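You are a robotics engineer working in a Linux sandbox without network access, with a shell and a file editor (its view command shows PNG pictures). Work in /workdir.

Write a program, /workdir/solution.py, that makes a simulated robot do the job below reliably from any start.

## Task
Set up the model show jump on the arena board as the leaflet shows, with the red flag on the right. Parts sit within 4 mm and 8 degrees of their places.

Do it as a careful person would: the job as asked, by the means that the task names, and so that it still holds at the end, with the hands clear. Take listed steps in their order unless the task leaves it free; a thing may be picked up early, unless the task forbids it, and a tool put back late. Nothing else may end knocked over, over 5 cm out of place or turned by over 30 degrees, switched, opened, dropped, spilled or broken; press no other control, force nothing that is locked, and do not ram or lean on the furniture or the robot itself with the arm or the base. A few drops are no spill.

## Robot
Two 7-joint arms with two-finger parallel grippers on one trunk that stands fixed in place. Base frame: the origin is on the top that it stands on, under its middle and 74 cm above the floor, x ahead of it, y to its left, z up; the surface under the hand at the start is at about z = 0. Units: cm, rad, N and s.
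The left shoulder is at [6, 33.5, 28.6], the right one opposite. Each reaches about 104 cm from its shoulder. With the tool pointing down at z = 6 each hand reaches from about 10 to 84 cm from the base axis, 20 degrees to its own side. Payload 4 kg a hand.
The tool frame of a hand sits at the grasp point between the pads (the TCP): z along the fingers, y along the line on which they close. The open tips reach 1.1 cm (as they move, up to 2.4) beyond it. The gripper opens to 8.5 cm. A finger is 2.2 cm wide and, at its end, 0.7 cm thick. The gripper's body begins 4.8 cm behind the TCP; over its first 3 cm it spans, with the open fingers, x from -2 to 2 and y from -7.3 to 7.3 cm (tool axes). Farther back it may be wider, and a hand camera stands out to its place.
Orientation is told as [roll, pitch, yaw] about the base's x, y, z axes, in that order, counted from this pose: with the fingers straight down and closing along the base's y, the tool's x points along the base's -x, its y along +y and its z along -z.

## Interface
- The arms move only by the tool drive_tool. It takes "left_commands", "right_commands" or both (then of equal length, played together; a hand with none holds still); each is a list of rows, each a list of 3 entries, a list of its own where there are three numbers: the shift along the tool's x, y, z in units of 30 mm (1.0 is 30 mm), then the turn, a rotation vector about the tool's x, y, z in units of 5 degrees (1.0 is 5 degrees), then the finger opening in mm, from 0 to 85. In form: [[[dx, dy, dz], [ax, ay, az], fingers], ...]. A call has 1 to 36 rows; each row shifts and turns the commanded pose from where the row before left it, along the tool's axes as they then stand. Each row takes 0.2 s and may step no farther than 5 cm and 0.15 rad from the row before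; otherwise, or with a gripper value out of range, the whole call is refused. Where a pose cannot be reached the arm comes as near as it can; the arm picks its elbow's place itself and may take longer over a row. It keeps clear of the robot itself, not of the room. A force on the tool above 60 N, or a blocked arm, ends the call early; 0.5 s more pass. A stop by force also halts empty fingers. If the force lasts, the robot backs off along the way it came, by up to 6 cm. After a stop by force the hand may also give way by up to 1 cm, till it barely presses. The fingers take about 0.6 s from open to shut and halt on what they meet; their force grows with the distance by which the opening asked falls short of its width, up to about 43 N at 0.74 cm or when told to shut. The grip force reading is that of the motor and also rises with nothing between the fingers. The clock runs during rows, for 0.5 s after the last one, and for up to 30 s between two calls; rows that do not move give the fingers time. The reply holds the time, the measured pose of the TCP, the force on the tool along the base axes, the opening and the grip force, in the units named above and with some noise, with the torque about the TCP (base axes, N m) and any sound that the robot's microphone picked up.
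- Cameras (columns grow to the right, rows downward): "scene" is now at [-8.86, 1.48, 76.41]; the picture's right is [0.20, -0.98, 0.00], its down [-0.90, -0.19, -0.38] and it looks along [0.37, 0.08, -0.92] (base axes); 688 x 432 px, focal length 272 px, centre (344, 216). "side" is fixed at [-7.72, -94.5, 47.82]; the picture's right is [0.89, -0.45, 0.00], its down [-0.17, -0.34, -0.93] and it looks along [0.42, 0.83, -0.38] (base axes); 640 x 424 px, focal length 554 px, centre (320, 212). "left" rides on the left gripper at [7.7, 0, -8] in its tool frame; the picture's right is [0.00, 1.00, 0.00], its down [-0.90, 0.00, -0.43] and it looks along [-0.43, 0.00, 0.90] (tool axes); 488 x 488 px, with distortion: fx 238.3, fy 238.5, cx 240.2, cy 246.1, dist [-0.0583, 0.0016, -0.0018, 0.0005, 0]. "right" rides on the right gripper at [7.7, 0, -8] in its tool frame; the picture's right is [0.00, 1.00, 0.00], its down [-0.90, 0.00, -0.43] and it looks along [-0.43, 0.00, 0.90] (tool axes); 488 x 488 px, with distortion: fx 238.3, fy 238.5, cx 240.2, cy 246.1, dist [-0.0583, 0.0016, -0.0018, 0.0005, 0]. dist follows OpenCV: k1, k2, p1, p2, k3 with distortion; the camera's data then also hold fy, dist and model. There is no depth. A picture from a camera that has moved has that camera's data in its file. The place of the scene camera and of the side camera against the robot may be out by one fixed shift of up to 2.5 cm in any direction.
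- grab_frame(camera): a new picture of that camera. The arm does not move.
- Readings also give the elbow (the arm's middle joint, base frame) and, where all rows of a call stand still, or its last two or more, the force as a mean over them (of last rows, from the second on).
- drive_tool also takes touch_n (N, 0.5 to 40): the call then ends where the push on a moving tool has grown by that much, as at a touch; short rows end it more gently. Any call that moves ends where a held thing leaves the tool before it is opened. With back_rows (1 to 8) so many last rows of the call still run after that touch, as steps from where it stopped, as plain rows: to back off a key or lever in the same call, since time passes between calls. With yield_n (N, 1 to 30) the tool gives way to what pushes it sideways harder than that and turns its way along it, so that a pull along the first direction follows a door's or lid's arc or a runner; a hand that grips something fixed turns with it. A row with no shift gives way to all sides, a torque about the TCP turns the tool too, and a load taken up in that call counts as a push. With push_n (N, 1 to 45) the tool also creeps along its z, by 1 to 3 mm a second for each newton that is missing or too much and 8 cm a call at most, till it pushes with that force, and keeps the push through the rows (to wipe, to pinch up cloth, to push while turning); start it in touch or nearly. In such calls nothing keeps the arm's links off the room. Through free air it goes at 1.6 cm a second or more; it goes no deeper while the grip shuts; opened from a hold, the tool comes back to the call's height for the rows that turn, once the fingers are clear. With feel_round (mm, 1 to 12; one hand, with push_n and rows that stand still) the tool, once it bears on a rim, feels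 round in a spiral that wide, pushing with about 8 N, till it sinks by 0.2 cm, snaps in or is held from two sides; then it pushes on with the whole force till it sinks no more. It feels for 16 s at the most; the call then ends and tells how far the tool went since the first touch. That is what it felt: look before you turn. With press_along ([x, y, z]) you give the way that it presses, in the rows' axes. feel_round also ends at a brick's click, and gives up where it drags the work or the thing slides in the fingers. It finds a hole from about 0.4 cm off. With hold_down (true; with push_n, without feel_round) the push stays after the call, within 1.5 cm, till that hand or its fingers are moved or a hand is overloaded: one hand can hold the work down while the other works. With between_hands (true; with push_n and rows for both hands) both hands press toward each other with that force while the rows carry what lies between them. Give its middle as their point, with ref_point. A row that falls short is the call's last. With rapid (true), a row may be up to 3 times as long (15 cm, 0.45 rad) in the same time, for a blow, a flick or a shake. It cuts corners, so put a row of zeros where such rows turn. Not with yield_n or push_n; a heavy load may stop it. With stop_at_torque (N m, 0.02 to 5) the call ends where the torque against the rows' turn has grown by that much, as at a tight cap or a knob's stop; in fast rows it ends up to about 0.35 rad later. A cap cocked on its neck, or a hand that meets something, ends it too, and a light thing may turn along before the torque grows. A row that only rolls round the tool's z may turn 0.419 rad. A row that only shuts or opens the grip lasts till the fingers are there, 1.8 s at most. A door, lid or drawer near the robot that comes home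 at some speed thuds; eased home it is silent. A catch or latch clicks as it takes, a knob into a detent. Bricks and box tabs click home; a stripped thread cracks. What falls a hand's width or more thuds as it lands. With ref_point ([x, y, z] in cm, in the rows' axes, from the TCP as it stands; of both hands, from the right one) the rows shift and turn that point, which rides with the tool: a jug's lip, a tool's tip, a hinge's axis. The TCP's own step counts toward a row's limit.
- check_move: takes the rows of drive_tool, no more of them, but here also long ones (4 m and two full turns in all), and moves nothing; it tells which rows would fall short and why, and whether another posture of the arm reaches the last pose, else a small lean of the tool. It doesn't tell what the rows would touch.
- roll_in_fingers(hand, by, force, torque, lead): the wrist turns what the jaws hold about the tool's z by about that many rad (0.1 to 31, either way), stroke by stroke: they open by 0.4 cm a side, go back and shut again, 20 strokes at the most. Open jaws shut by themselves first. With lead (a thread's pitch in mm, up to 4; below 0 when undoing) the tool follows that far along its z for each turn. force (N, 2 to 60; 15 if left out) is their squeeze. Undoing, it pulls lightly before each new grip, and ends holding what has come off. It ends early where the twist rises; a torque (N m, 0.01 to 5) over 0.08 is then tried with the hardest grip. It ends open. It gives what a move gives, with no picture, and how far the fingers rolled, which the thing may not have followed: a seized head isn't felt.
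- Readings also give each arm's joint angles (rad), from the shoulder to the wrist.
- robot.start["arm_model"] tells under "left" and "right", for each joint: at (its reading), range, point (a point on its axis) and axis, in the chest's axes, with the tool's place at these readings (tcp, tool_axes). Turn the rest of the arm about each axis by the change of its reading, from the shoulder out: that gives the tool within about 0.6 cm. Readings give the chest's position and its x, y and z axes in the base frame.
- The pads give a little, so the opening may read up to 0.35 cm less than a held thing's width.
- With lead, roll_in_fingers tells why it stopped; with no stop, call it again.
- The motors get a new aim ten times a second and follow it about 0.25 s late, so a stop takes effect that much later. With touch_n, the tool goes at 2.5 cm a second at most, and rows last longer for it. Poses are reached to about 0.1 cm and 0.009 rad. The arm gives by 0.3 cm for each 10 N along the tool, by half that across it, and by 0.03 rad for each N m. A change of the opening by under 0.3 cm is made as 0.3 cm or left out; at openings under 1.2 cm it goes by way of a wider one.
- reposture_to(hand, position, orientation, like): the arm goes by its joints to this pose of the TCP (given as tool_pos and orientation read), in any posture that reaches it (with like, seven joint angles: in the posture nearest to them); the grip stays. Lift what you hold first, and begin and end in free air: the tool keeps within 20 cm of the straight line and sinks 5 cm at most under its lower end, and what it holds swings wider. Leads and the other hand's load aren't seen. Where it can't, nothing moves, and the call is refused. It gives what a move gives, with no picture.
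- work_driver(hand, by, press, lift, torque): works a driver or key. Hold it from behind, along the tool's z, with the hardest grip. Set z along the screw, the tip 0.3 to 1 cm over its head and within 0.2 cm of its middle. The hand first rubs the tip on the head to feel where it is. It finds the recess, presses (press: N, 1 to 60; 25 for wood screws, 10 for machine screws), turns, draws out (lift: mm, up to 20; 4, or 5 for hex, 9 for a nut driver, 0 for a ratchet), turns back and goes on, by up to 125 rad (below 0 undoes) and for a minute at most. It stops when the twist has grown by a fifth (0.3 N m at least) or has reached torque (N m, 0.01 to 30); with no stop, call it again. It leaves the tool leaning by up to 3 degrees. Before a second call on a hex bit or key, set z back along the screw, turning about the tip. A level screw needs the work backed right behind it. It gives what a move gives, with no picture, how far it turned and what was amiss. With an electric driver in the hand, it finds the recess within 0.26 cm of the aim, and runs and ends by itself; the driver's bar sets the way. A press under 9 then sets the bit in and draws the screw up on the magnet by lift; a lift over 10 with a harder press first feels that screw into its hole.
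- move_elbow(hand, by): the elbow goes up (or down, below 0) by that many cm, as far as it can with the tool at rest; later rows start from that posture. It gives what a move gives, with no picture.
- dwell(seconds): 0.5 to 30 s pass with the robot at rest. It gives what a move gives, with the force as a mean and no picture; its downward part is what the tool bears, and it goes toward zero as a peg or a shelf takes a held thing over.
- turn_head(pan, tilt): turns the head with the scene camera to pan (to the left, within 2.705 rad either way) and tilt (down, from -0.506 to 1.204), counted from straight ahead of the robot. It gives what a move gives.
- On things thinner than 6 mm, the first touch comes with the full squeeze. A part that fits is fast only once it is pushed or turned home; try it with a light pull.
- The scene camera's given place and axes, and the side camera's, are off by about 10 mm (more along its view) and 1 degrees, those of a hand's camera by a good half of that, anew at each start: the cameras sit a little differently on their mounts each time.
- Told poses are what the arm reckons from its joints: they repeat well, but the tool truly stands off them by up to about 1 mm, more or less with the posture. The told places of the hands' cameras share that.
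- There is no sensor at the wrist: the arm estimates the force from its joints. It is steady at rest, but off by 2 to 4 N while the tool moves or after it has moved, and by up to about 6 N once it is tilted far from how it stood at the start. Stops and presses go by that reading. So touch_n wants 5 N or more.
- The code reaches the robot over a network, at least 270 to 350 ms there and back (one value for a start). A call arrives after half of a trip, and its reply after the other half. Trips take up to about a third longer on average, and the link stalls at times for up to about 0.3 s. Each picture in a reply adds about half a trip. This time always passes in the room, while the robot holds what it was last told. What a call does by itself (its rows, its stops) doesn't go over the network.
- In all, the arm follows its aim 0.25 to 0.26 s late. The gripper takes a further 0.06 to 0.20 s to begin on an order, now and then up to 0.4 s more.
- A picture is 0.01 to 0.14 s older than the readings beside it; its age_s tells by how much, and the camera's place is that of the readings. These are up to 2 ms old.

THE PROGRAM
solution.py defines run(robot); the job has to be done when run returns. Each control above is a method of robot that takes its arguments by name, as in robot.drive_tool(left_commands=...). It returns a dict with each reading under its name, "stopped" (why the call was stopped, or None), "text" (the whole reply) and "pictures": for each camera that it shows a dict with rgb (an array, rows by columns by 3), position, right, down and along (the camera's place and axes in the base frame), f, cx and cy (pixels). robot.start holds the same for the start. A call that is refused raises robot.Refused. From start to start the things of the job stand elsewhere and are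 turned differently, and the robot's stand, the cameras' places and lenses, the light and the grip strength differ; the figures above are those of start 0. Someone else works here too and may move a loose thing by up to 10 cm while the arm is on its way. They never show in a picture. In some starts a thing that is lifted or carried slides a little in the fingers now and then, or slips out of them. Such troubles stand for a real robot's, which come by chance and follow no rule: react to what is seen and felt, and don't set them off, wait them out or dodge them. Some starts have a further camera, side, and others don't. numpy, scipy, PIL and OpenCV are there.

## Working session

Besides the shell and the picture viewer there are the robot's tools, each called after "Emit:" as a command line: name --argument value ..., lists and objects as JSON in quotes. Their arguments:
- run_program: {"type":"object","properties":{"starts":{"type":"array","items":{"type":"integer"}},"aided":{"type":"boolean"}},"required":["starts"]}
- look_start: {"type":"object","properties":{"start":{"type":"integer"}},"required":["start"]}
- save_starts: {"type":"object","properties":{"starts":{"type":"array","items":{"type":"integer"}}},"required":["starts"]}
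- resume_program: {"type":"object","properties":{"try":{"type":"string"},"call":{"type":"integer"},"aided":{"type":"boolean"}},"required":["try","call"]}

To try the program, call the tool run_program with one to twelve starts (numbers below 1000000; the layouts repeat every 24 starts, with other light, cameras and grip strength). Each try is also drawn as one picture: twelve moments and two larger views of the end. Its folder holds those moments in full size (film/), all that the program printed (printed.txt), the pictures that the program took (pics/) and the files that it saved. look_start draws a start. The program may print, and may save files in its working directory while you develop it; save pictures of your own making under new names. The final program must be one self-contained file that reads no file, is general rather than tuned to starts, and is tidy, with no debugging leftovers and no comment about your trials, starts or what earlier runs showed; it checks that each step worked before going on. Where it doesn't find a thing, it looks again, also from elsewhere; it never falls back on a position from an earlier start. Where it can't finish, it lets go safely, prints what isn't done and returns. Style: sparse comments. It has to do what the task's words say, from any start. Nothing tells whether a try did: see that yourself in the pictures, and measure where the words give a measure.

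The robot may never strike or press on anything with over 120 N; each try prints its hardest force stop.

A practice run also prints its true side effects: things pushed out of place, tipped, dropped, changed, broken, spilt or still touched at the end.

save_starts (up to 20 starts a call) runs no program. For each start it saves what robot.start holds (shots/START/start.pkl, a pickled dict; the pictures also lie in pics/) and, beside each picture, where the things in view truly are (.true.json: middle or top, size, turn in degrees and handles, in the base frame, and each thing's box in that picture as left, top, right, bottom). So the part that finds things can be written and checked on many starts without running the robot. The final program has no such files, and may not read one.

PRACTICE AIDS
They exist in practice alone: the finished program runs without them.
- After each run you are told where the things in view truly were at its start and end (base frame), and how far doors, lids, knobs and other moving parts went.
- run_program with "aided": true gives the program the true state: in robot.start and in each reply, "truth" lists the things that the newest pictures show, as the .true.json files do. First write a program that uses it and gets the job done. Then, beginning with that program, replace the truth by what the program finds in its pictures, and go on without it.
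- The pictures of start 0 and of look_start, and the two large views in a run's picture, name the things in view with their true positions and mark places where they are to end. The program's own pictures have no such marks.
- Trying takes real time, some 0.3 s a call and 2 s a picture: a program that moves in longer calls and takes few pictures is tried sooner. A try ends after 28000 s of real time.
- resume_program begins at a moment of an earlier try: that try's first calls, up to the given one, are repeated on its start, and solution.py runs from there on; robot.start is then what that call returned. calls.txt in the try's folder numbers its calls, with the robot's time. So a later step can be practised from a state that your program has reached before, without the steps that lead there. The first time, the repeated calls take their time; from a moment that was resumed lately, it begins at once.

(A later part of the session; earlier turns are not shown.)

```bash
cd /workdir && cat src/80_world.py
```

```text
# ---------------------------------------------------------------- what is known of the bench

def slot(name, kind, at, entry, hover=None):
    """A part's place on the board. It begins to go in at entry above that, and is in free air at hover."""
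    return SimpleNamespace(name=name, kind=kind, at=at, entry=entry, hover=hover or entry + 3, filled=False,
                           T=None, cost=0.0, onward=None)


def leaflet_steps():
    """The slots in the leaflet's order. The board's x is to the right as seen from the planters' side."""
    sides = {1: 'right', -1: 'left'}
    recess = BOARD_TOP - RECESS_FLOOR
    steps = [[slot('the wall', WALL, flat(0, 0, RECESS_FLOOR), recess)],
             [slot(f'the {sides[s]} planter', PLANTER, flat(s * PLANTER_X, PLANTER_Y, RECESS_FLOOR), recess) for s in sides]]
    steps += [[slot(f'the {sides[s]} {size} standard', STANDARD[size], flat(s * SOCKET_X, y, SOCKET_FLOOR),
                    BOARD_TOP - SOCKET_FLOOR) for s in sides] for size, y in SOCKET_Y.items()]
    steps += [[slot(f'the cup on the {sides[s]} {size} standard', CUP,
                    flat(s * SOCKET_X, y, SOCKET_FLOOR + SHOULDER[size], np.pi * (s > 0)), POST_TOP[size] - SHOULDER[size])
               for size, y in SOCKET_Y.items() for s in sides]]
    steps += [[slot(f'the {POLE[size].name}', POLE[size], flat(0, y, SOCKET_FLOOR + SHOULDER[size] + POLE_ON_CUP),
                    1.3, POST_TOP[size] - SHOULDER[size] + 1.5)] for size, y in SOCKET_Y.items()]
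    top = SOCKET_FLOOR + POST_TOP['tall']
    return steps + [[slot(f'the {FLAG[s].name}', FLAG[s], flat(s * SOCKET_X, SOCKET_Y['tall'], top - FLAG_DEPTH, np.pi * (s < 0)),
                          FLAG_DEPTH)] for s in sides]


class Thing:
    """A loose part, as last seen.

    A doubtful one wasn't recognised there lately, but still counts as an obstacle. A rough one may lie anyhow.
    """

    def __init__(self, kind, T, error, view=None, lead=1.0, rough=False):
        self.kind, self.T, self.error, self.view, self.lead, self.rough = kind, T, error, view, lead, rough
        self.doubt, self.likeness = False, kind.shape

    @property
    def solid(self):
        return self.kind.solid.at(self.T)

    @property
    def middle(self):
        return place(self.T, self.kind.middle)

    def stand(self):
        """The piece of the rack or of the poles' cradle that it rests in."""
        ground = flat(*self.T[:2, 3], 0, heading(self.T))
        if self.kind in STANDARD.values() and self.T[2, 2] > 0.95 and abs(self.T[2, 3] - RACK_FLOOR) < 0.3:
            return [box(5.4, 5.4, (0, 1.7)).at(ground)]
        if self.kind in POLE.values() and abs(self.T[2, 3] - 0.6 - CRADLE_FLOOR) < 0.3:
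            return [join([box(17, 6.6, (0, 0.5))] + [box((x, x + 1.6), 5.2, (0, 2.2)) for x in (-8.5, 6.9)]).at(ground)]
        return []


def sighting_error(view, point):
    sight = point - view.eye
    return view.slop + 1.2 * (sight @ sight) / max(-sight[2], 0.4 * np.linalg.norm(sight)) / view.f[0]


def refind(view, thing, blocks, slack, fallen):
    """A part's pose and lead if it shows within about slack of where it was."""
    kind, T = thing.kind, thing.T
    steps = np.array([0, 1, -1, 2, -2]) * max(slack, 0.5)
    moves = np.array(list(itertools.product(steps, steps, steps / max(kind.radius, 2.5))))
    tried, merits = climb(view, kind, turned(T[None], thing.middle[None], moves)[0], 3, (0.7, 0.35, 0.2, 0.1))
    poses = [T] + list(tried[merits >= merits.max() - 0.2 * abs(merits.max())])
    T, edges, lead = best_fit(view, kind, poses, blocks, 0.5, fallen, thing)
    if edges > 0.45 and looks_right(view, kind, T, 0.25, edges):
        return T, lead
    T, edges = settle(view, kind, thing.T, blocks, 0.3)
    return (T, thing.lead) if edges > 0.52 and not (thing.doubt or unlike(kind, T, thing.T, 0.4)) else (None, 0)


class World:
    def __init__(self):
        self.board = self.house = self.leaflet = None
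        self.steps = leaflet_steps()
        self.slots = [s for step in self.steps for s in step]
        self.loose, self.stands, self.fallen, self.lost = [], [], set(), {}
        self.unseen = bench_grid(5)

    def placed(self):
        return [s.kind.solid.at(self.board @ s.at) for s in self.slots if s.filled]

    def things(self, but=()):
        stands = self.stands + [stand for t in self.loose for stand in t.stand()]
        return join([BOARD.solid.at(self.board)] + self.placed() + stands + [t.solid for t in self.loose if t not in but])

    def fixtures(self, margin):
        solids = [TRUNK.grown(0.7)]
        if self.house is not None:
            solids.append(box(400, (-5 - margin, 40), (0, 200)).at(self.house))
        if self.leaflet is not None:
            solids.append(LEAFLET.solid.at(self.leaflet).grown(margin))
        return join(solids)

    def on_bench(self, p):
        near = (np.linalg.norm(p, axis=-1) < 90) & (np.linalg.norm(p, axis=-1) > 4) & (p[..., 0] > -30)
        if self.house is None or self.leaflet is None:
            return near
        along = place(inv(self.house), p) - (inv(self.house) @ self.leaflet)[0, 3] * X
        x, y, _ = np.moveaxis(place(inv(self.leaflet), p), -1, 0)
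        return near & (along[..., 1] < -3) & (np.abs(along[..., 0]) < 78) & ((np.abs(x) > 21) | (y < 0))

    def levels(self, p):
        beyond = (np.abs(place(inv(self.board), p)[:2]) - BOARD.solid.h[0, :2]).max()
        return [0.0] * bool(beyond > -2) + [BOARD_TOP] * bool(beyond < 1)

    def grounded(self, kind, T, eye):
        """A pose slid along its sight line onto the bench or the board, if it nearly rests there."""
        middle = place(T, kind.middle)
        off = min((level - lowest(kind.solid.at(T)) for level in self.levels(middle)), key=abs)
        return T if kind.levels or abs(off) > 0.35 else shifted(T, (middle - eye) * off / (middle - eye)[2])

    def lacking(self):
        return [kind for kind in KIT if sum(t.kind is kind and not t.doubt for t in self.loose) < self.wanted(kind)]

    def wanted(self, kind):
        return sum(s.kind is kind and not s.filled for s in self.slots)

    def prepare(self, view, known=None):
        """Judges a picture's colours, and which pixels the robot and the known solids leave clear."""
        view.colours = colour_maps(view, None if self.board is None else BOARD.solid.at(self.board))
        covers = [view.robot] + [solid.grown(0.3) for solid in known or []]
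        if known is not None and self.leaflet is not None:
            covers.append(LEAFLET.solid.first().at(self.leaflet).grown(0.7))
        view.clear = ~silhouette(view, join(covers))

    def see_room(self, view):
        """Finds the house wall and the leaflet before it; once both are known, only refines them."""
        self.prepare(view)
        house = find_house(view, None if self.leaflet is None else self.house)
        leaflet = None if house is None else find_leaflet(view, house, view.robot, self.leaflet)
        if leaflet is not None:
            self.house, self.leaflet = house, leaflet

    def landmarks(self, focus):
        """The board with what stands on it; its edges thin out away from a point."""
        parts = [(BOARD, np.eye(4))] + [(s.kind, s.at) for s in self.slots if s.filled]
        solid = join([kind.solid.at(at) for kind, at in parts])
        points, tangents, shares = [], [], []
        for kind, at in parts:
            points.append(place(at, kind.shape.points))
            tangents.append(kind.shape.tangents @ at[:3, :3].T)
            others = [k.solid.at(T).grown(0.2) for k, T in parts[1:] if T is not at]
            free = ~join(others).holds(points[-1]) if others else np.ones(len(points[-1]))
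            inner = (np.abs(points[-1][:, :2]) < BOARD.solid.h[0, :2] - 0.1).all(1)
            shares.append(free * np.where(inner & (kind is BOARD), 1.5, 0.4))
        points, tangents, shares = (np.concatenate(a) for a in (points, tangents, shares))
        keep = thinned(shares * (0.3 + 1 / (1 + ((points - focus) ** 2).sum(1) / 30)))
        return SimpleNamespace(shape=Edges(solid, points[keep], tangents[keep]), middle=BOARD.middle, radius=BOARD.radius)

    def see_board(self, view, focus, anew=False):
        """The board's pose as a picture shows it, most truly near a point of it; None if it isn't about where it was."""
        marks, blocks = self.landmarks(focus), join([view.robot] + [t.solid for t in self.loose])
        shifts = 0.15 * np.array(list(itertools.product(range(-8, 9), range(-8, 9), [0])))
        moved = sweep(view, marks.shape, self.board, blocks, self.board @ pose(focus), shifts, Z, 0.05)
        near, far = (settle(view, marks, T, blocks, 0.3) for T in (self.board, moved))
        T, score = far if far[1] > near[1] + 0.05 else near
        if anew and score <= 0.5:
            self.prepare(view)
            T = find_board(view, blocks, 0.1, self.board)
            T, score = (None, 0) if T is None else settle(view, marks, T, blocks, 0.3)
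        if score > 0.5:
            self.board = flat(*T[:2, 3], 0, heading(T))
            return T

    def observe(self, view):
        """Follows the known parts in a picture and spots the lacking ones."""
        self.prepare(view, self.placed())
        if view.slop < 0.5:
            seen = (colour_at(view, self.unseen, None) & colour_at(view, self.unseen + 3 * Z, None)
                    & view.inside(view.project(self.unseen), 30) & (np.linalg.norm(self.unseen - view.eye, axis=1) < 48))
            self.unseen = self.unseen[~seen]
        for thing in sorted(self.loose, key=lambda t: np.linalg.norm(t.middle - view.eye)):
            self.track(view, thing)
        blocks = join([view.robot] + self.placed() + [t.solid for t in self.loose if not t.doubt])
        for kind, T, lead in spot_parts(view, self.lacking(), self.levels, self.on_bench, blocks, self.fallen):
            T = self.grounded(kind, T, view.eye)
            self.add(Thing(kind, T, sighting_error(view, T[:3, 3]), view, lead, kind in self.fallen))
        for old in [t for t in self.loose if t.doubt]:
            if sum(t.kind is old.kind and not t.doubt and t.error < 0.35 for t in self.loose) >= self.wanted(old.kind):
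                self.remove(old)

    def track(self, view, thing):
        kind, error = thing.kind, sighting_error(view, thing.middle)
        (whole,), (clear,), _ = agreement(view, kind, thing.T)
        if clear > max(0.3 * whole, 30) and error < max(1.3 * thing.error, 0.35):
            blocks = join([view.robot] + self.placed() + [t.solid for t in self.loose if t is not thing and not t.doubt])
            T, lead = refind(view, thing, blocks, thing.error + error, kind in self.fallen)
            if T is not None:
                if error < 1.3 * thing.error or unlike(kind, T, thing.T, 2 * error + 0.3):
                    thing.T, thing.error, thing.view = self.grounded(kind, T, view.eye), error * (whole / clear) ** 0.5, view
                thing.doubt, thing.lead = False, lead
            elif clear > 0.6 * whole:
                self.mistrust(thing)
                place_ = silhouette(view, thing.solid) & view.clear
                if place_.any() and view.colours[place_, COLOURS.index('wood')].mean() > 0.85:
                    self.remove(thing)
        if not thing.doubt:
            view.clear &= ~silhouette(view, thing.solid.grown(0.25 + (thing.view is not view) * error))

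    def mistrust(self, thing):
        if not thing.doubt:
            thing.doubt = True
            self.lose(thing.kind, thing.middle)
            if self.fallen:
                self.fallen.add(thing.kind)

    def lose(self, kind, point, radius=16):
        """The bench round a point has to be looked at again."""
        self.lost[kind] = point * [1, 1, 0]
        grid = bench_grid(5)
        self.unseen = np.unique(np.vstack([self.unseen, grid[np.linalg.norm(grid - self.lost[kind], axis=1) < radius]]), axis=0)

    def add(self, new):
        """Takes in a newly spotted part, in place of doubtful ones that it accounts for."""
        for old in [t for t in self.loose if t.doubt and t.kind is new.kind and t.solid.gap(new.solid, 0) < 0]:
            self.remove(old)
        self.loose.append(new)

    def remove(self, thing):
        self.loose.remove(thing)
        self.stands += thing.stand() if thing.error < 0.5 else []

    def see_slot(self, view, board, place_):
        """Whether a picture shows a part in its slot; None if it doesn't show enough."""
        kind, T = place_.kind, board @ place_.at
        others = join([view.robot] + [s.kind.solid.at(board @ s.at) for s in self.slots if s.filled and s is not place_])
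        blocks = others + BOARD.solid.at(board)
        if len(shown_edges(view, kind.shape, inv(view.T) @ T, blocks.at(inv(view.T)))[0]) < 25:
            return None
        found, score = settle(view, kind, T, blocks, 0.3, 0.01)
        if kind is PLANTER:
            poses = [found] + [settle(view, kind, F, blocks, 0.3, 0.01)[0] for F in rivals(kind, found, True)]
            costs = misfits(view, kind, poses, ~silhouette(view, others.grown(0.1)))
            score *= costs[0] < costs.min() + 0.3
        return bool(score > 0.45 and apart(found, T) < 0.35 and angle(found, T) < rad(7))


def pads_of(arm):
    return pose((tip_reach(arm.width) - 1.0) * Z)


def gripper(arm):
    return (finger_solid(arm.width) + PALM).grown(0.15).at(arm.tool)


def fit_hold(view, arm, hold, shapes, blocks):
    """The held part's pose in the tool's frame near a guess, and how well the shapes fit; it stays between the pads."""
    def held(x):
        return pads_of(arm) @ nudge(x) @ inv(pads_of(arm)) @ hold

    fit = fit_edges([(view, shape, blocks) for shape in shapes], lambda x: [inv(view.T) @ arm.tool @ held(x)] * len(shapes),
                    [0.08, 0.12, 0.08, 0.005, 0.012, 0.005], [4, 3, 2, 1.5, 1.5])
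    return held(fit.x), 0.75 * fit.score[0] + 0.25 * fit.score[-1]


def likeness(view, kind, T, blocks):
    """The edges that a picture shows on a part, in its own frame, with no direction outweighing the others."""
    solid, eye = kind.shape.solid.grown(0.07), place(inv(T), view.eye)
    J = view.contrast()
    v, u = np.nonzero(silhouette(view, solid.at(T)) & (J[..., 0] + J[..., 2] > 0.65))
    xx, xy, yy = J[v, u].T
    turn = np.arctan2(2 * xy, xx - yy) / 2
    uv, normal = np.column_stack([u, v]), np.column_stack([np.cos(turn), np.sin(turn)])
    off, strength = edges_across(view, uv, normal, 1.5)
    keep = (np.abs(off) < 0.55) & (strength > 8) & view.inside(uv, 6)
    if not keep.any():
        return kind.shape
    uv, along = (uv + off[:, None] * normal)[keep], normal[keep, ::-1] * [1, -1]
    ways = view.rays(uv) @ T[:3, :3]
    hit, points, _ = solid.cast(eye, ways)
    hit[hit] = ~blocks.grown(0.08).hides(view.eye, place(T, points[hit]))
    bins = np.rint(turn[keep][hit] / rad(45)).astype(int) % 4
    hit[hit] = thinned(60 / np.bincount(bins, minlength=4)[bins])
    return Edges(kind.shape.solid, points[hit], unit(view.rays(uv + along) @ T[:3, :3] - ways)[hit])


def see_load(view, arm, things):
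    """The held part's pose in the tool's frame, and how well its likeness fits; it may have slid or turned."""
    shapes, blocks = [arm.load.likeness, arm.load.kind.shape], gripper(arm) + things
    still = fit_hold(view, arm, arm.hold, shapes, blocks)
    start = shifted(arm.hold, (still[0] - arm.hold)[1, 3] * Y)
    slides = 0.12 * np.array(list(itertools.product(range(-10, 11), [0], range(-6, 17))))
    T = sweep(view, shapes[0], arm.tool @ start, blocks, arm.tool @ pads_of(arm), slides, Y, 0.35)
    slid = fit_hold(view, arm, inv(arm.tool) @ T, shapes, blocks)
    return slid if slid[1] > still[1] + 0.05 else still
```

```bash
cd /workdir && sed -n 1,330p src/90_job.py
```

```text
# ---------------------------------------------------------------- the job

def vantage(target, azimuth, lean, height):
    """The tool pose whose camera looks at a point from a height."""
    R = spin(Z * azimuth) @ spin(-Y * lean) @ DOWN
    along = R @ CAMERA_ALONG
    return pose(target + along * (height - target[2]) / along[2] - R @ CAMERA_AT, R)


def spot(T, cost=0.0, onward=None):
    """A place on the bare bench, as a goal; onward() tells the cost of going on from there."""
    return SimpleNamespace(kind=None, T=T, hover=4.0, cost=cost, onward=onward)


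def persist(step, *arguments):
    for _ in range(2):
        try:
            return step(*arguments)
        except Trouble as trouble:
            print(f'Trying again: {trouble}.')
    return step(*arguments)


class Job:
    def __init__(self, robot):
        self.robot, self.world = robot, World()
        self.arms = [Arm(robot, name) for name in HANDS]
        self.scene_mount, self.margin = np.eye(4), 5.0
        self.busy, self.view, self.overview = None, None, None
        self.failed, self.unsure = [], []
        self.rng = np.random.default_rng(0)

    # ---- getting about and looking

    def other(self, arm):
        return self.arms[arm is self.arms[0]]

    def space(self, arm, but=(), high=False, parked=False):
        world, other = self.world, self.other(arm)
        body = other.rest.body if parked else other.body()
        unknown = [k for k in STANDARD.values() if k in world.lacking() and not (arm.load and arm.load.kind is k)]
        floor = OVER_ALL_PARTS if high or unknown else OVER_LOW_PARTS
        return Space(arm.kin, world.things(but), world.fixtures(self.margin) + body.grown(1.2), floor)

    def choose_rest(self, arm):
        """A high, folded pose, as far round to the arm's own side as the house wall allows."""
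        for azimuth in np.sign(arm.kin.shoulder[1]) * rad(np.arange(-40, 101, 10)):
            T = flat(*arm.kin.shoulder[:2], 50, azimuth) @ pose(26 * X, spin(Z * np.pi) @ DOWN)
            hand = hand_solid(8.5).at(T)
            if hand.gap(self.world.fixtures(self.margin), 2) >= 2 or not arm.rest:
                body = join([arm.kin.base, arm.kin.links(arm.kin.solve(T, 0)[0][0]), hand])
                arm.rest = SimpleNamespace(T=T, body=body)
            else:
                break

    def park(self, arm):
        if apart(arm.tool, arm.rest.T) > 2:
            arm.travel(arm.rest.T, self.space(arm, high=True))

    def use(self, arm):
        self.park(self.other(arm))
        self.busy = arm

    def look(self, arm=None):
        camera = arm.name if arm else 'scene'
        view = View(self.robot.grab_frame(camera=camera)['pictures'][camera], arm.mount if arm else self.scene_mount)
        view.slop, view.tool = (0.0, arm.tool) if arm else (0.8, None)
        parts = [TRUNK] + [a.body() for a in self.arms if a is not arm]
        parts = [join(parts).grown(0.8)]
        if arm:
            parts += [(arm.kin.base + arm.kin.links(arm.q)).grown(0.5), (finger_solid(arm.width).grown(0.2) + PALM).at(arm.tool)]
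            parts += [arm.load.kind.solid.at(arm.tool @ arm.hold).grown(0.25)] if arm.load else []
        view.robot = join(parts)
        self.view = view
        return view

    def vantages(self, arm, target, points):
        """Tool poses to look at a target from, each with its lean and the points that it would show."""
        fixed = join([TRUNK, self.other(arm).rest.body, arm.kin.base] + [s.grown(-0.1) for s in self.world.placed()])
        start = self.rng.uniform(0, 0.5)
        for azimuth, lean, height in itertools.product(start + rad(np.arange(0, 360, 30)), rad([0, 20, -20, 35]), (32, 38)):
            T = vantage(target, azimuth, lean, height)
            if stretch(arm.kin, T) < 1:
                eye = place(T, CAMERA_AT)
                shows = unit(points - eye) @ T[:3, :3] @ CAMERA_ALONG > np.cos(rad(40))
                shows[shows] = ~(fixed + (finger_solid(8.5) + PALM).at(T)).hides(eye, points[shows])
                yield SimpleNamespace(arm=arm, T=T, target=target, shows=shows, cost=abs(lean) + 0.03 * (height - 32))

    def look_from(self, options):
        """Goes to the first of the vantages that can be reached and takes a picture."""
        spaces = {arm: self.space(arm, high=True, parked=True) for arm in self.arms}
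        for option in options:
            arm, space = option.arm, spaces[option.arm]
            hand = hand_solid(8.5).at(option.T)
            if lowest(hand) < OVER_ALL_PARTS + 1 or hand.gap(space.things, 3) < 3 or hand.gap(space.column, 1) < 1:
                continue
            if any(cost < 0.8 for _, cost in space.postures(option.T[None])):
                self.use(arm)
                arm.opening = 8.5
                try:
                    arm.travel(option.T, self.space(arm, high=True))
                except Trouble:
                    continue
                return self.look(arm)

    def look_at(self, target, points):
        """A picture of the first point with as many of the others as may be."""
        options = [v for arm in self.arms for v in self.vantages(arm, target, points) if v.shows[0]]
        most = max([v.shows.sum() for v in options], default=1)
        options.sort(key=lambda v: v.cost + 0.3 * (v.arm is not self.busy) - 2 * v.shows.sum() / most + self.rng.uniform(0, 0.2))
        return self.look_from(options)

    # ---- finding things

    def survey(self):
        world = self.world
        pan, tilt = self.robot.start['head pan, tilt']
        for by in (0, 0.5, -0.5, 0):
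            if by or self.view:
                self.robot.turn_head(pan=pan + by, tilt=tilt)
            if world.leaflet is None or world.board is None:
                world.see_room(self.look())
                world.board = find_board(self.view, self.view.robot, 1.5) if world.board is None else world.board
            if not by and world.leaflet is not None and world.board is not None:
                break
        if world.board is None:
            raise Trouble("the board wasn't found")
        for arm in self.arms:
            self.choose_rest(arm)
        views = [view for arm in self.arms for view in persist(self.calibrate, arm)]
        persist(self.park, self.busy)
        self.calibrate_scene(self.look())
        self.margin = 1.2
        for arm in self.arms:
            self.choose_rest(arm)
        for view in views + [self.overview]:
            world.observe(view)
        persist(self.search, lambda: not world.lacking(), world.board[:3, 3])

    def calibrate(self, arm):
        """Finds how the hand's camera truly sits, from pictures of the board from several sides."""
        world = self.world
        points = place(world.board, BOARD.shape.points[::8])
        options = [v for x in (-7, 7) for v in self.vantages(arm, place(world.board, (x, 0, BOARD_TOP)), points)]
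        views, boards = [], []
        for _ in range(8):
            def cost(v):
                turns_from = [angle(v.T, view.tool) for view in views]
                if not views:
                    return 2 * v.cost - 3 * v.shows.mean() + 0.1 * angle(v.T, arm.tool)
                same_end = np.linalg.norm(v.target - views[-1].on_level(views[-1].centre, BOARD_TOP)) < 7
                return 2 * v.cost - 3 * v.shows.mean() + 2 * max(1.1 - min(turns_from), 0) + 0.1 * turns_from[-1] + same_end
            options.sort(key=cost)
            view = self.look_from(options)
            if view is None:
                break
            options = [v for v in options if angle(v.T, view.tool) > 0.1]
            world.prepare(view)
            T = find_board(view, view.robot, 0.7, world.board)
            if T is not None:
                views.append(view)
                boards.append(T)
            if len(views) == 4:
                break
        if len(views) < 3:
            raise Trouble(f"the {arm.name} camera didn't see the board")
        arm.mount, world.board = fit_mount(views, boards)
        return views

    def calibrate_scene(self, view):
        world = self.world
        world.prepare(view)
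        T = find_board(view, view.robot, 1.5, world.board)
        if T is not None:
            self.scene_mount = fit_mount([view], [T], world.board)[0]
        world.see_room(view)
        self.overview = view

    def search(self, found, near, radius=np.inf):
        """Looks over the bench, outward from a point, till found() or till all of it has been seen."""
        world = self.world
        while not found():
            points = world.unseen[world.on_bench(world.unseen) & (np.linalg.norm(world.unseen - near, axis=1) < radius)]
            if not len(points):
                return False
            bare = colour_at(self.overview, points[:, None] + bench_grid(1, 3.6), 'wood').mean(1) > 0.97
            points = points[np.argsort(np.linalg.norm(points - near, axis=1) + 50 * bare * (radius == np.inf))]
            close = points[np.linalg.norm(points - points[0], axis=1) < 32]
            view = self.look_at((points[0] + close.mean(0)) / 2, close + 2 * Z)
            if view:
                world.observe(view)
            world.unseen = world.unseen[np.linalg.norm(world.unseen - points[0], axis=1) > (1 if view else 8)]
        return True

    def look_over_all(self):
        self.park(self.busy)
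        self.overview = self.look()
        self.world.observe(self.overview)

    def examine(self, thing):
        """Pins down a part that may lie anyhow, from several sides; forgets it if the pictures don't bear it out."""
        world, kind, middle = self.world, thing.kind, thing.middle
        known = world.placed() + [t.solid for t in world.loose if t is not thing and not (t.doubt or t.rough)]
        blocks = join(known + [BOARD.solid.at(world.board)])
        points = np.vstack([place(thing.T, kind.corners), middle + (0.3 * kind.radius + 1) * Z])
        options = [v for arm in self.arms for v in self.vantages(arm, middle, points) if v.shows.mean() > 0.4]
        views, found = [], None

        def cost(v):
            sight = unit(place(v.T, CAMERA_AT) - middle)
            alike = max((sight @ unit(view.eye - middle) for view in views), default=0)
            return (0.5 * v.cost + 0.5 * (v.arm is not self.busy) + 0.1 * angle(v.T, v.arm.tool)
                    - 2 * v.shows.mean() + 8 * max(alike - 0.8, 0))

        while len(views) < 5 and not (found and found.lead > 0.4):
            view = self.look_from(sorted(options, key=cost))
            if view is None:
                break
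            world.prepare(view, known)
            views.append(view)
            if len(views) > 2:
                T, edges, lead = triangulate(views, kind, thing.T, (thing.view or view).eye, blocks)
                if sum(e > 0.5 and looks_right(v, kind, T, 0.25, e) for v, e in zip(views, edges)) > 1:
                    found = Thing(kind, T, 0.2, views[edges.argmax()], lead)
        world.remove(thing)
        if found:
            world.loose.append(found)
        else:
            world.lose(kind, middle)

    def find(self, kind):
        """All the loose parts of a kind: a missing one is looked for where it was lost, then everywhere."""
        world = self.world

        def found():
            return kind not in world.lacking()

        near = world.lost.get(kind, world.board[:3, 3])
        for again in range(6):
            if again in (3, 5):
                self.look_over_all()
            self.search(found, near, 18 if again < 3 else np.inf)
            for thing in sorted(world.loose, key=lambda t: t.doubt):
                if thing.kind is kind and (thing.rough or thing.doubt and kind in world.fallen):
                    self.examine(thing)
            if found():
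                return [t for t in world.loose if t.kind is kind and not t.doubt]
            world.fallen.add(kind)
            world.lose(kind, near, 16 if again < 2 else np.inf)
        raise Unfound(f"a {kind.name} wasn't found")

    # ---- bringing a part to its place

    def reluctance(self, arm, tool, thing=None):
        cost = 2.5 * sum(a is arm and apart(T, tool) < 1.5 and angle(T, tool) < 0.3 for a, T in self.failed)
        if thing is None:
            return cost
        there = apart(backed_off(tool), arm.tool) < 2 and angle(tool, arm.tool) < 0.15
        leaning = 0.3 < thing.T[2, 2] < 0.9
        return cost + 0.4 * (arm is not self.busy) + 0.1 * angle(tool, arm.tool) - 0.7 * there - 3 * leaning

    def plan(self, things, goals, limit=np.inf, gone=()):
        spaces = {(arm, thing): self.space(arm, [thing, *gone], parked=True) for arm in self.arms for thing in things}
        return best_plan(self.arms, things, goals, lambda *key: spaces[key], self.reluctance, limit)

    def free_spots(self, kind, R):
        """Poses on bare bench for a part turned by R, well within reach."""
        world, spots = self.world, []
        around = world.things() + world.fixtures(self.margin + 3)
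        grid = bench_grid(4, 62)
        reach = np.array([np.linalg.norm(grid[:, :2] - arm.kin.shoulder[:2], axis=1) for arm in self.arms])
        for p in grid[np.argsort(np.maximum(np.abs(reach - 46).max(0), 8) + 0.1 * np.abs(reach - 46).min(0))]:
            if any(np.linalg.norm(p[:2] - T[:2, 3]) < 7 for T in spots):
                continue
            for yaw in rad(np.arange(0, 360, 45)):
                T = flat(*p, yaw) @ kind.resting(R, 0.0)
                solid = kind.solid.at(T)
                ground = solid.grown(2).corners().reshape(-1, 3) * [1, 1, 0]
                if solid.gap(around, 5) >= 4.5 and colour_at(self.overview, ground, 'wood').mean() > 0.8:
                    spots.append(T)
            if len(spots) >= 20:
                break
        return spots

    def hemmed_in(self, kind, T):
        """Whether the jump, built as far as it will be at a part's turn, would keep both hands from it."""
        world = self.world
        before = world.slots[:max(i for i, s in enumerate(world.slots) if s.kind is kind)]
        jump = join([BOARD.solid] + [s.kind.solid.at(s.at).grown(0.5) for s in before]).at(world.board)
        spaces = [Space(arm.kin, jump, world.fixtures(self.margin), 0) for arm in self.arms]
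        return jump.gap(kind.solid.at(T), 15) < 15 and not within_grasp(spaces, kind, T)

    def moving_aside(self, thing):
        spots = self.free_spots(thing.kind, thing.kind.nearest_rest(thing.T))
        return self.plan([thing], [spot(T) for T in spots if not self.hemmed_in(thing.kind, T)])

    def by_stages(self, things, slots, gone=()):
        """A plan straight to a slot; else to a spot on the bench on the way there, turning a fallen part up in steps."""
        def onward(T, goals, limit):
            plan = self.plan([Thing(kind, T, 0)], goals, limit, [*things, *gone])
            return max(plan.cost, 0) if plan else np.inf

        kind, goals = things[0].kind, slots
        best = self.plan(things, slots, DIRECT_LIMIT, gone)
        tipped = kind.rests[1:] if any(t.T[2, 2] < 0.9 for t in things) else []
        for rests, limit in ((UPRIGHT, DIRECT_LIMIT - 1), (tipped, np.inf), (tipped, np.inf)):
            if rests and not best:
                spots = [T for R in rests for T in self.free_spots(kind, R)]
                goals = goals + [spot(T, 1.5, cache(partial(onward, T, goals, limit))) for T in spots]
                best = self.plan(things, goals, np.inf, gone)
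        return best

    def choose(self, things, slots):
        """The next move toward filling a slot, or None. Parts that are in the way, or would be out of reach later, go first."""
        for s in slots:
            s.T = self.world.board @ s.at
        targets = join([t.solid for t in things] + [s.kind.solid.at(s.T) for s in slots])
        others = sorted((t for t in self.world.loose if t not in things and not t.doubt), key=lambda t: t.solid.gap(targets, 8))
        near = [t for t in others if t.solid.gap(targets, 8) < 8]
        best = first(self.moving_aside(t) for t in others if self.hemmed_in(t.kind, t.T)) or self.by_stages(things, slots)
        if not best and near and self.by_stages(things, slots, near):
            best = first(map(self.moving_aside, near))
        return best

    def drag_clear(self, thing):
        """Presses the shut tips on a part that can't be gripped where it lies and draws it away; tells whether it could."""
        spaces = [self.space(arm, [thing], parked=True) for arm in self.arms]
        for i, tool, shift in drags(spaces, thing.kind, thing.T, self.world.levels):
```

```bash
cd /workdir && sed -n 331,640p src/90_job.py; cat src/dev_hook.py src/dev_drop.py
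```

```text
            arm = self.arms[i]
            if self.reluctance(arm, tool):
                continue
            self.failed.append((arm, tool))
            self.use(arm)
            arm.opening = 0.0
            arm.travel(backed_off(tool), self.space(arm), [tool, shifted(tool, shift)])
            thing.rough, thing.view = True, None
            if not arm.move(backed_off(tool, 0.6), 0.5, touch_n=9) and arm.move(shifted(tool, -0.5 * Z), 0.12, touch_n=5):
                start = arm.tool
                arm.move(shifted(arm.aim, shift - 0.1 * Z), 0.4, touch_n=14)
                thing.T = shifted(thing.T, (arm.tool - start)[:3, 3] * [1, 1, 0])
            clear = shifted(arm.aim, 0.5 * Z)
            arm.drive([clear] + line(clear, backed_off(clear), 1.5))
            return True
        return False

    def approach(self, slots):
        """Brings a hand over a part and looks, till the plan rests on a close, fresh picture."""
        world, kind = self.world, slots[0].kind
        for _ in range(10):
            things = self.find(kind)
            plan = self.choose(things, slots)
            if plan is None:
                if any(map(self.drag_clear, things)):
                    continue
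                for thing in things:
                    world.mistrust(thing)
                raise Trouble(f'no way to take the {kind.name}')
            arm, thing, tool = plan.arm, plan.thing, plan.grasp.tool
            if thing.rough:
                self.examine(thing)
                continue
            if (thing.view is self.view and self.view.tool is arm.tool and apart(arm.tool, backed_off(tool)) < 2.5
                    and angle(arm.tool, tool) < 0.2):
                if thing.lead > 0.2:
                    return plan
                world.observe(self.look_at(thing.middle, thing.middle[None]) or self.look(arm))
                continue
            self.use(arm)
            arm.opening = max(plan.opening, 5.0)
            try:
                arm.travel(backed_off(tool), self.space(arm), [tool] + lift_poses(tool))
            except Trouble:
                self.failed.append((arm, tool))
                continue
            thing.error = max(thing.error, 0.3)
            world.observe(self.look(arm))
            if thing.view is not self.view and thing in world.loose:
                self.failed.append((arm, tool))
                world.mistrust(thing)
        raise Trouble(f"the {kind.name} wasn't seen well enough to take")

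    def study(self, arm, thing, hold):
        """How a gripped part sits in the fingers, or None if it isn't there; notes its likeness unless it is hidden."""
        view, others = self.look(arm), self.world.things([thing])
        thing.likeness = thing.kind.shape
        if hidden(thing.kind, arm.tool, hold, others) > 0.45:
            return hold
        hold, fit = fit_hold(view, arm, hold, [thing.kind.shape], gripper(arm) + others)
        if fit > 0.35:
            thing.likeness = likeness(view, thing.kind, arm.tool @ hold, gripper(arm) + others)
            return hold

    def take(self, plan):
        arm, thing, grasp = plan.arm, plan.thing, plan.grasp
        arm.opening, hold = plan.opening, None
        arm.drive(line(arm.aim, backed_off(grasp.tool), 1) + [backed_off(grasp.tool)] * 2)
        if not arm.move(grasp.tool, 0.45, touch_n=9):
            arm.set_fingers(grasp.width - 0.8)
            off = inv(arm.tool) @ grasp.tool
            if abs(arm.width - grasp.width) < 0.25:
                hold = self.study(arm, thing, pose(off[:3, 3] * [1, 0, 1], spin(rotvec(off[:3, :3]) * Y)) @ grasp.hold)
        if hold is None:
            arm.set_fingers(plan.opening)
            arm.move(backed_off(grasp.tool))
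            self.failed.append((arm, grasp.tool))
            thing.view, thing.error = None, 1.0
            raise Trouble(f'the fingers missed the {thing.kind.name}')
        self.world.remove(thing)
        arm.load, arm.hold = thing, hold
        up, back = (T @ inv(grasp.tool) @ arm.aim for T in lift_poses(grasp.tool))
        arm.drive(line(arm.aim, up, 0.5) + [up] + line(up, back, 1.5))

    def let_go(self, arm):
        arm.move(shifted(arm.aim, 0.05 * Z))
        arm.load = None
        arm.set_fingers(arm.width + 0.8)
        clear = backed_off(arm.aim, 2)
        arm.drive(line(arm.aim, clear, 0.7) + line(clear, backed_off(arm.aim), 1.7))

    def lower(self, arm, tool, entry):
        """Lowers the load toward a tool pose, slowly where it enters and lands; tells whether it touched."""
        foot = place(arm.hold, arm.load.kind.foot)
        if angle(arm.tool, tool) < min(rad(0.8), 0.04 / np.linalg.norm(foot - foot.mean(0), axis=1).max()):
            tool = shifted(arm.tool, place(tool, foot.mean(0)) - place(arm.tool, foot.mean(0)))
        aim = tool @ inv(arm.tool) @ arm.aim
        heights = [(arm.aim - aim)[2, 3]]
        while heights[-1] > -0.6:
            heights.append(heights[-1] - (0.12 if heights[-1] < 0.5 or abs(heights[-1] - entry) < 0.6 else 0.35))
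        poses = [shifted(aim, height * Z) for height in heights]
        return arm.drive(line(arm.aim, poses[0], 0.5) + poses, touch_n=6)

    def bring(self, arm, tool, hover):
        try:
            arm.travel(shifted(tool, hover * Z), self.space(arm), [tool])
        except Blocked:
            self.failed.append((arm, tool))
            raise

    def put_down(self, arm, T):
        for _ in range(2):
            tool = T @ inv(arm.hold)
            self.bring(arm, tool, 4.0)
            with suppress(Trouble):
                self.check_hold(arm, self.look(arm))
            if angle(tool, T @ inv(arm.hold)) < rad(3):
                break
        self.lower(arm, T @ inv(arm.hold), 0.0)
        kind = arm.load.kind
        self.world.loose.append(Thing(kind, shifted(T, -lowest(kind.solid.at(T)) * Z), 0.5, rough=T[2, 2] < 0.9))
        self.let_go(arm)
        self.world.observe(self.look(arm))

    def check_hold(self, arm, view):
        things = self.world.things()
        hold, fit = see_load(view, arm, things)
        covered = hidden(arm.load.kind, arm.tool, arm.hold, things)
        if fit > 0.42 and covered < 0.7:
            arm.hold = hold
        elif fit < 0.38 and covered < 0.25:
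            raise Trouble(f"the {arm.load.kind.name} wasn't made out in the fingers")

    def sight_slot(self, plan):
        """The tool pose that would seat the load, from one picture of both it and the board."""
        arm, goal, view = plan.arm, plan.goal, self.look(plan.arm)
        self.check_hold(arm, view)
        view.robot += goal.kind.solid.at(arm.tool @ arm.hold).grown(0.15)
        board = self.world.see_board(view, goal.at[:3, 3] + goal.entry * Z)
        if board is None:
            raise Trouble("the board wasn't where it had been")
        return board @ goal.at @ plan.turn @ inv(arm.hold)

    def poise(self, plan, tool):
        """Brings the load just over its slot, looking till it stands right; gives the tool pose that would seat it."""
        arm, goal, kind = plan.arm, plan.goal, plan.goal.kind
        for _ in range(4):
            slid = unlike(kind, arm.hold, plan.grasp.hold, 0.3)
            if slid and setting(self.space(arm), kind, arm, tool @ arm.hold, goal.entry) == np.inf:
                raise Trouble(f'the {kind.name} has slid too far in the fingers')
            over = shifted(tool, (goal.entry + 0.9) * Z)
            rise = lowest(kind.solid.at(over @ arm.hold)) - lowest(kind.solid.at(arm.tool @ arm.hold))
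            up, across = shifted(arm.aim, max(rise, 0) * Z), shifted(over, max(-rise, 0) * Z)
            met = arm.drive(line(arm.aim, up, 0.5) + line(up, across, 1.0) + line(across, over, 0.7), touch_n=9)
            before, tool = tool, self.sight_slot(plan)
            if not met and not unlike(kind, before @ arm.hold, tool @ arm.hold, 0.4):
                return tool
        raise Trouble(f"the {kind.name} didn't come to rest over its place")

    def standing_off(self, arm, tool):
        """How far the load's foot is above the seat that a tool pose gives it, and how far beside it."""
        foot = place(arm.hold, arm.load.kind.foot)
        off = place(arm.tool, foot) - place(tool, foot)
        return min(off[:, 2].max(), off[:, 2].mean() + 0.15), np.linalg.norm(off[:, :2].mean(0))

    def fit_in(self, plan):
        """Seats the load in its slot. One that lands on the rim is lifted and aimed anew, or feels its way in."""
        arm, goal, world = plan.arm, plan.goal, self.world
        tool = world.board @ goal.at @ plan.turn @ inv(arm.hold)
        for _ in range(3):
            self.bring(arm, tool, goal.hover)
            self.unsure = [goal] + [s for s in world.slots if s.filled]
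            before, tool = tool, self.sight_slot(plan)
            if apart(before, tool) < 1.5:
                break
        home = min(0.45, 0.55 * goal.entry)
        for attempt in range(7):
            tool = self.poise(plan, tool)
            aside = spin(2.4 * attempt * Z) @ X * 0.04 * np.sqrt(max(attempt - 1, 0))
            if not self.lower(arm, shifted(tool, aside), goal.entry):
                break
            tool = self.sight_slot(plan)
            above, beside = self.standing_off(arm, tool)
            entered = above < goal.entry - 0.45
            if above > home and goal.kind not in POLE.values() and (entered or attempt and goal.kind not in STANDARD.values()):
                feel = {} if entered else {'feel_round': 2}
                arm.drive([arm.aim] * 4, push_n=9, press_along=(-arm.aim[2, :3]).tolist(), **feel)
                tool = self.sight_slot(plan)
                above, beside = self.standing_off(arm, tool)
            if above < home and beside < 0.35:
                self.let_go(arm)
                goal.filled, self.unsure = True, []
                self.inspect([goal], self.look(arm))
                return
        self.failed += [(arm, tool), (arm, plan.grasp.tool)]
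        raise Trouble(f"{goal.name} didn't go home")

    def inspect(self, slots, view=None):
        """Checks in pictures whether slots are filled; tells whether all is as believed, and corrects what isn't."""
        world, open_, against = self.world, list(slots), {s.name: 0 for s in slots}
        for _ in range(3 + len(slots) // 3):
            if not open_:
                break
            points = np.array([s.at[:3, 3] + (2 * s.kind.middle[2] + 0.7) * Z for s in open_])
            focus = (points[0] + points.mean(0)) / 2
            view = view or self.look_at(place(world.board, focus), place(world.board, points))
            board = view and world.see_board(view, focus, anew=True)
            for s in list(open_) if board is not None else []:
                there = world.see_slot(view, board, s)
                against[s.name] = 0 if there == s.filled else against[s.name] + (there is not None)
                if there == s.filled or against[s.name] > 1:
                    open_ = [other for other in open_ if other is not s]
            view = None
        wrong = [s for s in slots if against[s.name]]
        for s in wrong:
            s.filled = not s.filled
            if not s.filled:
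                world.fallen.add(s.kind)
                world.lose(s.kind, place(world.board, s.at[:3, 3]))
        return not wrong

    def set_aside(self, arm):
        """Puts the load on bare bench, with the tips as low as they can go."""
        kind = arm.load.kind
        space, spots = self.space(arm), self.free_spots(kind, kind.nearest_rest(arm.tool @ arm.hold))
        for lift, T in itertools.product((0, 0.4, 1.0), spots):
            T = shifted(T, lift * Z)
            if not self.reluctance(arm, T @ inv(arm.hold)) and setting(space, kind, arm, T, 4.0) < np.inf:
                return self.put_down(arm, T)
        raise Trouble(f'there is no spot to put the {kind.name} down')

    def recover(self):
        """Empties the hands after a trouble, and checks what may have changed on the board."""
        for arm in self.arms:
            if arm.load and arm.width < arm.opening + 0.25:
                self.world.fallen.add(arm.load.kind)
                self.world.lose(arm.load.kind, arm.tool[:3, 3])
                if np.linalg.norm((arm.tool - self.world.board)[:2, 3]) < 25 + arm.load.kind.radius:
                    self.unsure = self.unsure or [s for s in self.world.slots if s.filled]
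                arm.load = None
            elif arm.load:
                self.set_aside(arm)
        self.inspect(self.unsure)
        self.unsure = []

    def build(self):
        world, troubles = self.world, 0
        for _ in range(80):
            try:
                self.recover()
                slots = first([s for s in step if not s.filled] for step in world.steps)
                if slots is None:
                    if self.inspect(world.slots):
                        return
                    continue
                plan = self.approach(slots)
                self.take(plan)
                if plan.goal.kind:
                    self.fit_in(plan)
                    troubles = 0
                else:
                    self.put_down(plan.arm, plan.goal.T @ plan.turn)
            except Unfound:
                if self.inspect(slots):
                    raise
            except Trouble as trouble:
                troubles += 1
                if troubles > 8:
                    raise
                print(f'Trying again: {trouble}.')

    def withdraw(self, arm):
        """Sets down whatever the hand still holds, and clears the bench."""
        try:
            if arm.load:
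                arm.move(shifted(arm.aim, -lowest(arm.carried().at(arm.tool)) * Z), 0.3, touch_n=6)
                self.let_go(arm)
            if arm.rest:
                self.park(arm)
        except (Trouble, Halt) as trouble:
            print(f'While withdrawing: {trouble}.')


def run(robot):
    job = Job(robot)
    try:
        job.survey()
        job.build()
    except (Trouble, Halt) as trouble:
        print(f'Stopping: {trouble}.')
    for arm in job.arms:
        job.withdraw(arm)
    undone = [s.name for s in job.world.slots if not s.filled]
    print('Not done: ' + ', '.join(undone) + '.' if undone else 'The jump is set up.')


# ---- development only: records every picture with the program's state, and logs the calls
import pickle, sys, time, traceback
np.set_printoptions(precision=3, suppress=True, linewidth=200)
LOG, SNAP = open('log.txt', 'w'), open('snaps.pkl', 'wb')
STATE = SimpleNamespace(job=None, clock=0.0, calls=0, pics=0, reply=None)
MAX_CLOCK = 1700
def note(*a):
    print('%d/%.0fs' % (STATE.calls, STATE.clock), *a, file=LOG, flush=True)
def brief(T):
    return '%s y%.1f t%.1f' % (T[:3, 3].round(2), np.degrees(heading(T)), np.degrees(np.arccos(min(1, abs(T[2, 2])))))
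def snapshot(job):
    w = job.world
    return dict(board=w.board, house=w.house, leaflet=w.leaflet, stands=[(s.c, s.R, s.h) for s in w.stands], unseen=w.unseen,
                loose=[(t.kind.name, t.T, t.error, t.doubt) for t in w.loose], leads=[t.lead for t in w.loose], rough=[t.rough for t in w.loose], filled=[s.name for s in w.slots if s.filled],
                fallen=[k.name for k in w.fallen], scene_mount=job.scene_mount, margin=job.margin, busy=job.busy and job.busy.name,
                arms={a.name: dict(tool=a.tool, aim=a.aim, q=a.q, width=a.width, opening=a.opening, mount=a.mount, hold=a.hold,
                                   load=a.load and a.load.kind.name) for a in job.arms})
class Recorder:
    def __init__(s, robot):
        s.robot, s.start, s.Refused = robot, robot.start, robot.Refused
    def __getattr__(s, name):
        def call(**kw):
            try:
                r = getattr(s.robot, name)(**kw)
            except s.Refused as e:
                note(name, 'REFUSED', e); raise
            if r.get('clock', 0) > MAX_CLOCK: raise SystemExit('dev cap')
            STATE.calls += 1; STATE.clock = r.get('clock', STATE.clock)
            where = [f.name for f in traceback.extract_stack()[-9:-1] if f.name not in ('call', 'drive', 'look', 'wrapped', 'run', 'build', 'plain_run')]
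            if name == 'grab_frame':
                pic = dict(r['pictures'][kw['camera']]); pic['rgb'] = cv2.imencode('.png', pic['rgb'])[1]
                pickle.dump(dict(snapshot(STATE.job), where=where, cam=kw['camera'], pic=pic, truth=r.get('truth'), call=STATE.calls), SNAP); SNAP.flush()
                note('PIC', STATE.pics, kw['camera'], '>'.join(where[-3:])); STATE.pics += 1
            elif name != 'turn_head':
                h = kw.get('hand') or ('left' if 'left_commands' in kw else 'right')
                T = pose(r[h + '_tool_pos'], Rotation.from_euler('xyz', r[h + '_orientation']).as_matrix() @ DOWN)
                a = STATE.job.arms[h == 'right']
                extra = r['text'] if 'feel_round' in kw or (r['stopped'] and 'as much as was asked' not in r['stopped']) or 'short' in r['text'] or 'sound' in r['text'] else ''
                note('   ', name[:5], h[0], '>'.join(where[-2:]), len(kw.get(h + '_commands', [])), brief(T), 'err', (T - a.aim)[:3, 3].round(2), '%.2f' % np.degrees(angle(T, a.aim)),
                     'w', r[h + '_grip_width'], 'F', r[h + '_contact_force'], 'q', np.round(r[h + '_joint angles'], 1), 'TOUCH' if r['stopped'] else '', ' | '.join(l for l in extra.split('\n') if not l.startswith(('left_', 'right_', 'chest', 'head', 'clock')))[:700])
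            return r
        return call
def logged(owner, name, tell):
    f = owner[name] if isinstance(owner, dict) else getattr(owner, name)
    def wrapped(*a, **k):
        t = time.process_time(); r = f(*a, **k)
        note(name, tell(r, *a), '(%.1fs)' % (time.process_time() - t)); return r
    owner.__setitem__(name, wrapped) if isinstance(owner, dict) else setattr(owner, name, wrapped)
logged(Job, 'drag_clear', lambda r, j, t: (r, t.kind.name, brief(t.T)))
logged(Job, 'choose', lambda p, *a: p and (p.thing.kind.name, brief(p.thing.T), p.arm.name, 'w', p.grasp.width, brief(p.grasp.tool), getattr(p.goal, 'name', 'STAGE'), 'cost %.1f' % p.cost))
logged(World, 'observe', lambda r, w, v: ('lack', [k.name for k in w.lacking()], [(t.kind.name, brief(t.T), float(round(t.error, 2)), 'DOUBT' if t.doubt else float(round(t.lead, 2))) for t in w.loose if t.view is v or t.doubt]))
logged(World, 'see_board', lambda T, *a: None if T is None else brief(T))
logged(World, 'see_slot', lambda r, w, v, b, s: (s.name, r))
logged(Job, 'standing_off', lambda r, *a: 'above %.2f beside %.2f' % r)
logged(Job, 'sight_slot', lambda T, j, p: (brief(T), 'off', (place(p.arm.tool @ p.arm.hold, (0, 0, 0)) - place(T @ p.arm.hold, (0, 0, 0))).round(2).tolist()))
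logged(globals(), 'see_load', lambda r, v, arm, *a: ('score %.2f' % r[1], 'moved', (r[0] - arm.hold)[:3, 3].round(2).tolist(), np.degrees(rotvec(r[0][:3, :3] @ arm.hold[:3, :3].T)).round(1).tolist()))
logged(globals(), 'fit_mount', lambda r, *a: (r[0][:3, 3], np.degrees(rotvec(r[0][:3, :3])), brief(r[1])))
logged(globals(), 'find_board', lambda T, *a: None if T is None else brief(T))
logged(globals(), 'triangulate', lambda r, views, k, *a: (k.name, brief(r[0]), 'up %.2f' % r[0][2, 2], np.round(r[1].astype(float), 2).tolist(), 'lead %.2f' % r[2]))
logged(globals(), 'likeness', lambda r, *a: len(r.points))
plain_fit_hold = fit_hold
def fit_hold(view, arm, hold, shapes, blocks):
    r = plain_fit_hold(view, arm, hold, shapes, blocks)
    if len(shapes) == 1: note('grip fit %.2f' % r[1], 'moved', (r[0] - hold)[:3, 3].round(2), np.degrees(rotvec(r[0][:3, :3] @ hold[:3, :3].T)).round(1))
    return r
plain_init, plain_run, plain_print = Job.__init__, run, print
def init(self, robot):
    STATE.job = self; plain_init(self, robot)
Job.__init__ = init
def print(*a, **k):
    if not k: plain_print('%d/%.0fs' % (STATE.calls, STATE.clock), *a, file=LOG, flush=True)
    plain_print(*a, **k)
def run(robot):
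    t = time.time()
    pickle.dump({k: v for k, v in robot.start.items() if k != 'pictures'}, SNAP)
    plain_run(Recorder(robot))
    print('sim %.0f s, real %.0f s, %d pictures' % (STATE.clock, time.time() - t, STATE.pics))


# ---- development only: lets parts fall on the way, to practise picking them up again
MAX_CLOCK = 3200
DROP = SimpleNamespace(rng=np.random.default_rng(int(time.time())), done={}, p=0.6, each=1, most=12,
                       kinds=['planter', 'short standard', 'tall standard', 'cup'])
plain_call = Arm.call
def call(self, control, may_stop=False, **kw):
    key = self.name + '_commands'
    name = self.load and self.load.kind.name
    frames = [f.name for f in traceback.extract_stack()]
    if (name in DROP.kinds and key in kw and 'travel' in frames and 'fit_in' in frames and len(kw[key]) > 3 and DROP.done.get(name, 0) < DROP.each + (name == 'cup')
            and sum(DROP.done.values()) < DROP.most and DROP.rng.random() < DROP.p):
        DROP.done[name] = DROP.done.get(name, 0) + 1
        n = int(DROP.rng.integers(1, max(2, min(28, int(0.8 * len(kw[key]))))))
        rows = kw[key][:n + 2]
        rows = rows[:n] + [[r[0], r[1], min(85, r[2] + 16)] for r in rows[n:]]
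        rows += [[[0, 0, 0], [0, 0, 0], rows[-1][2]]] * 2 + [[[0, 0, 0], [0, 0, 0], rows[0][2]]] * 3
        note('DROP', name, 'row', n, 'of', len(kw[key]))
        kw[key] = rows
    return plain_call(self, control, may_stop, **kw)
Arm.call = call
```

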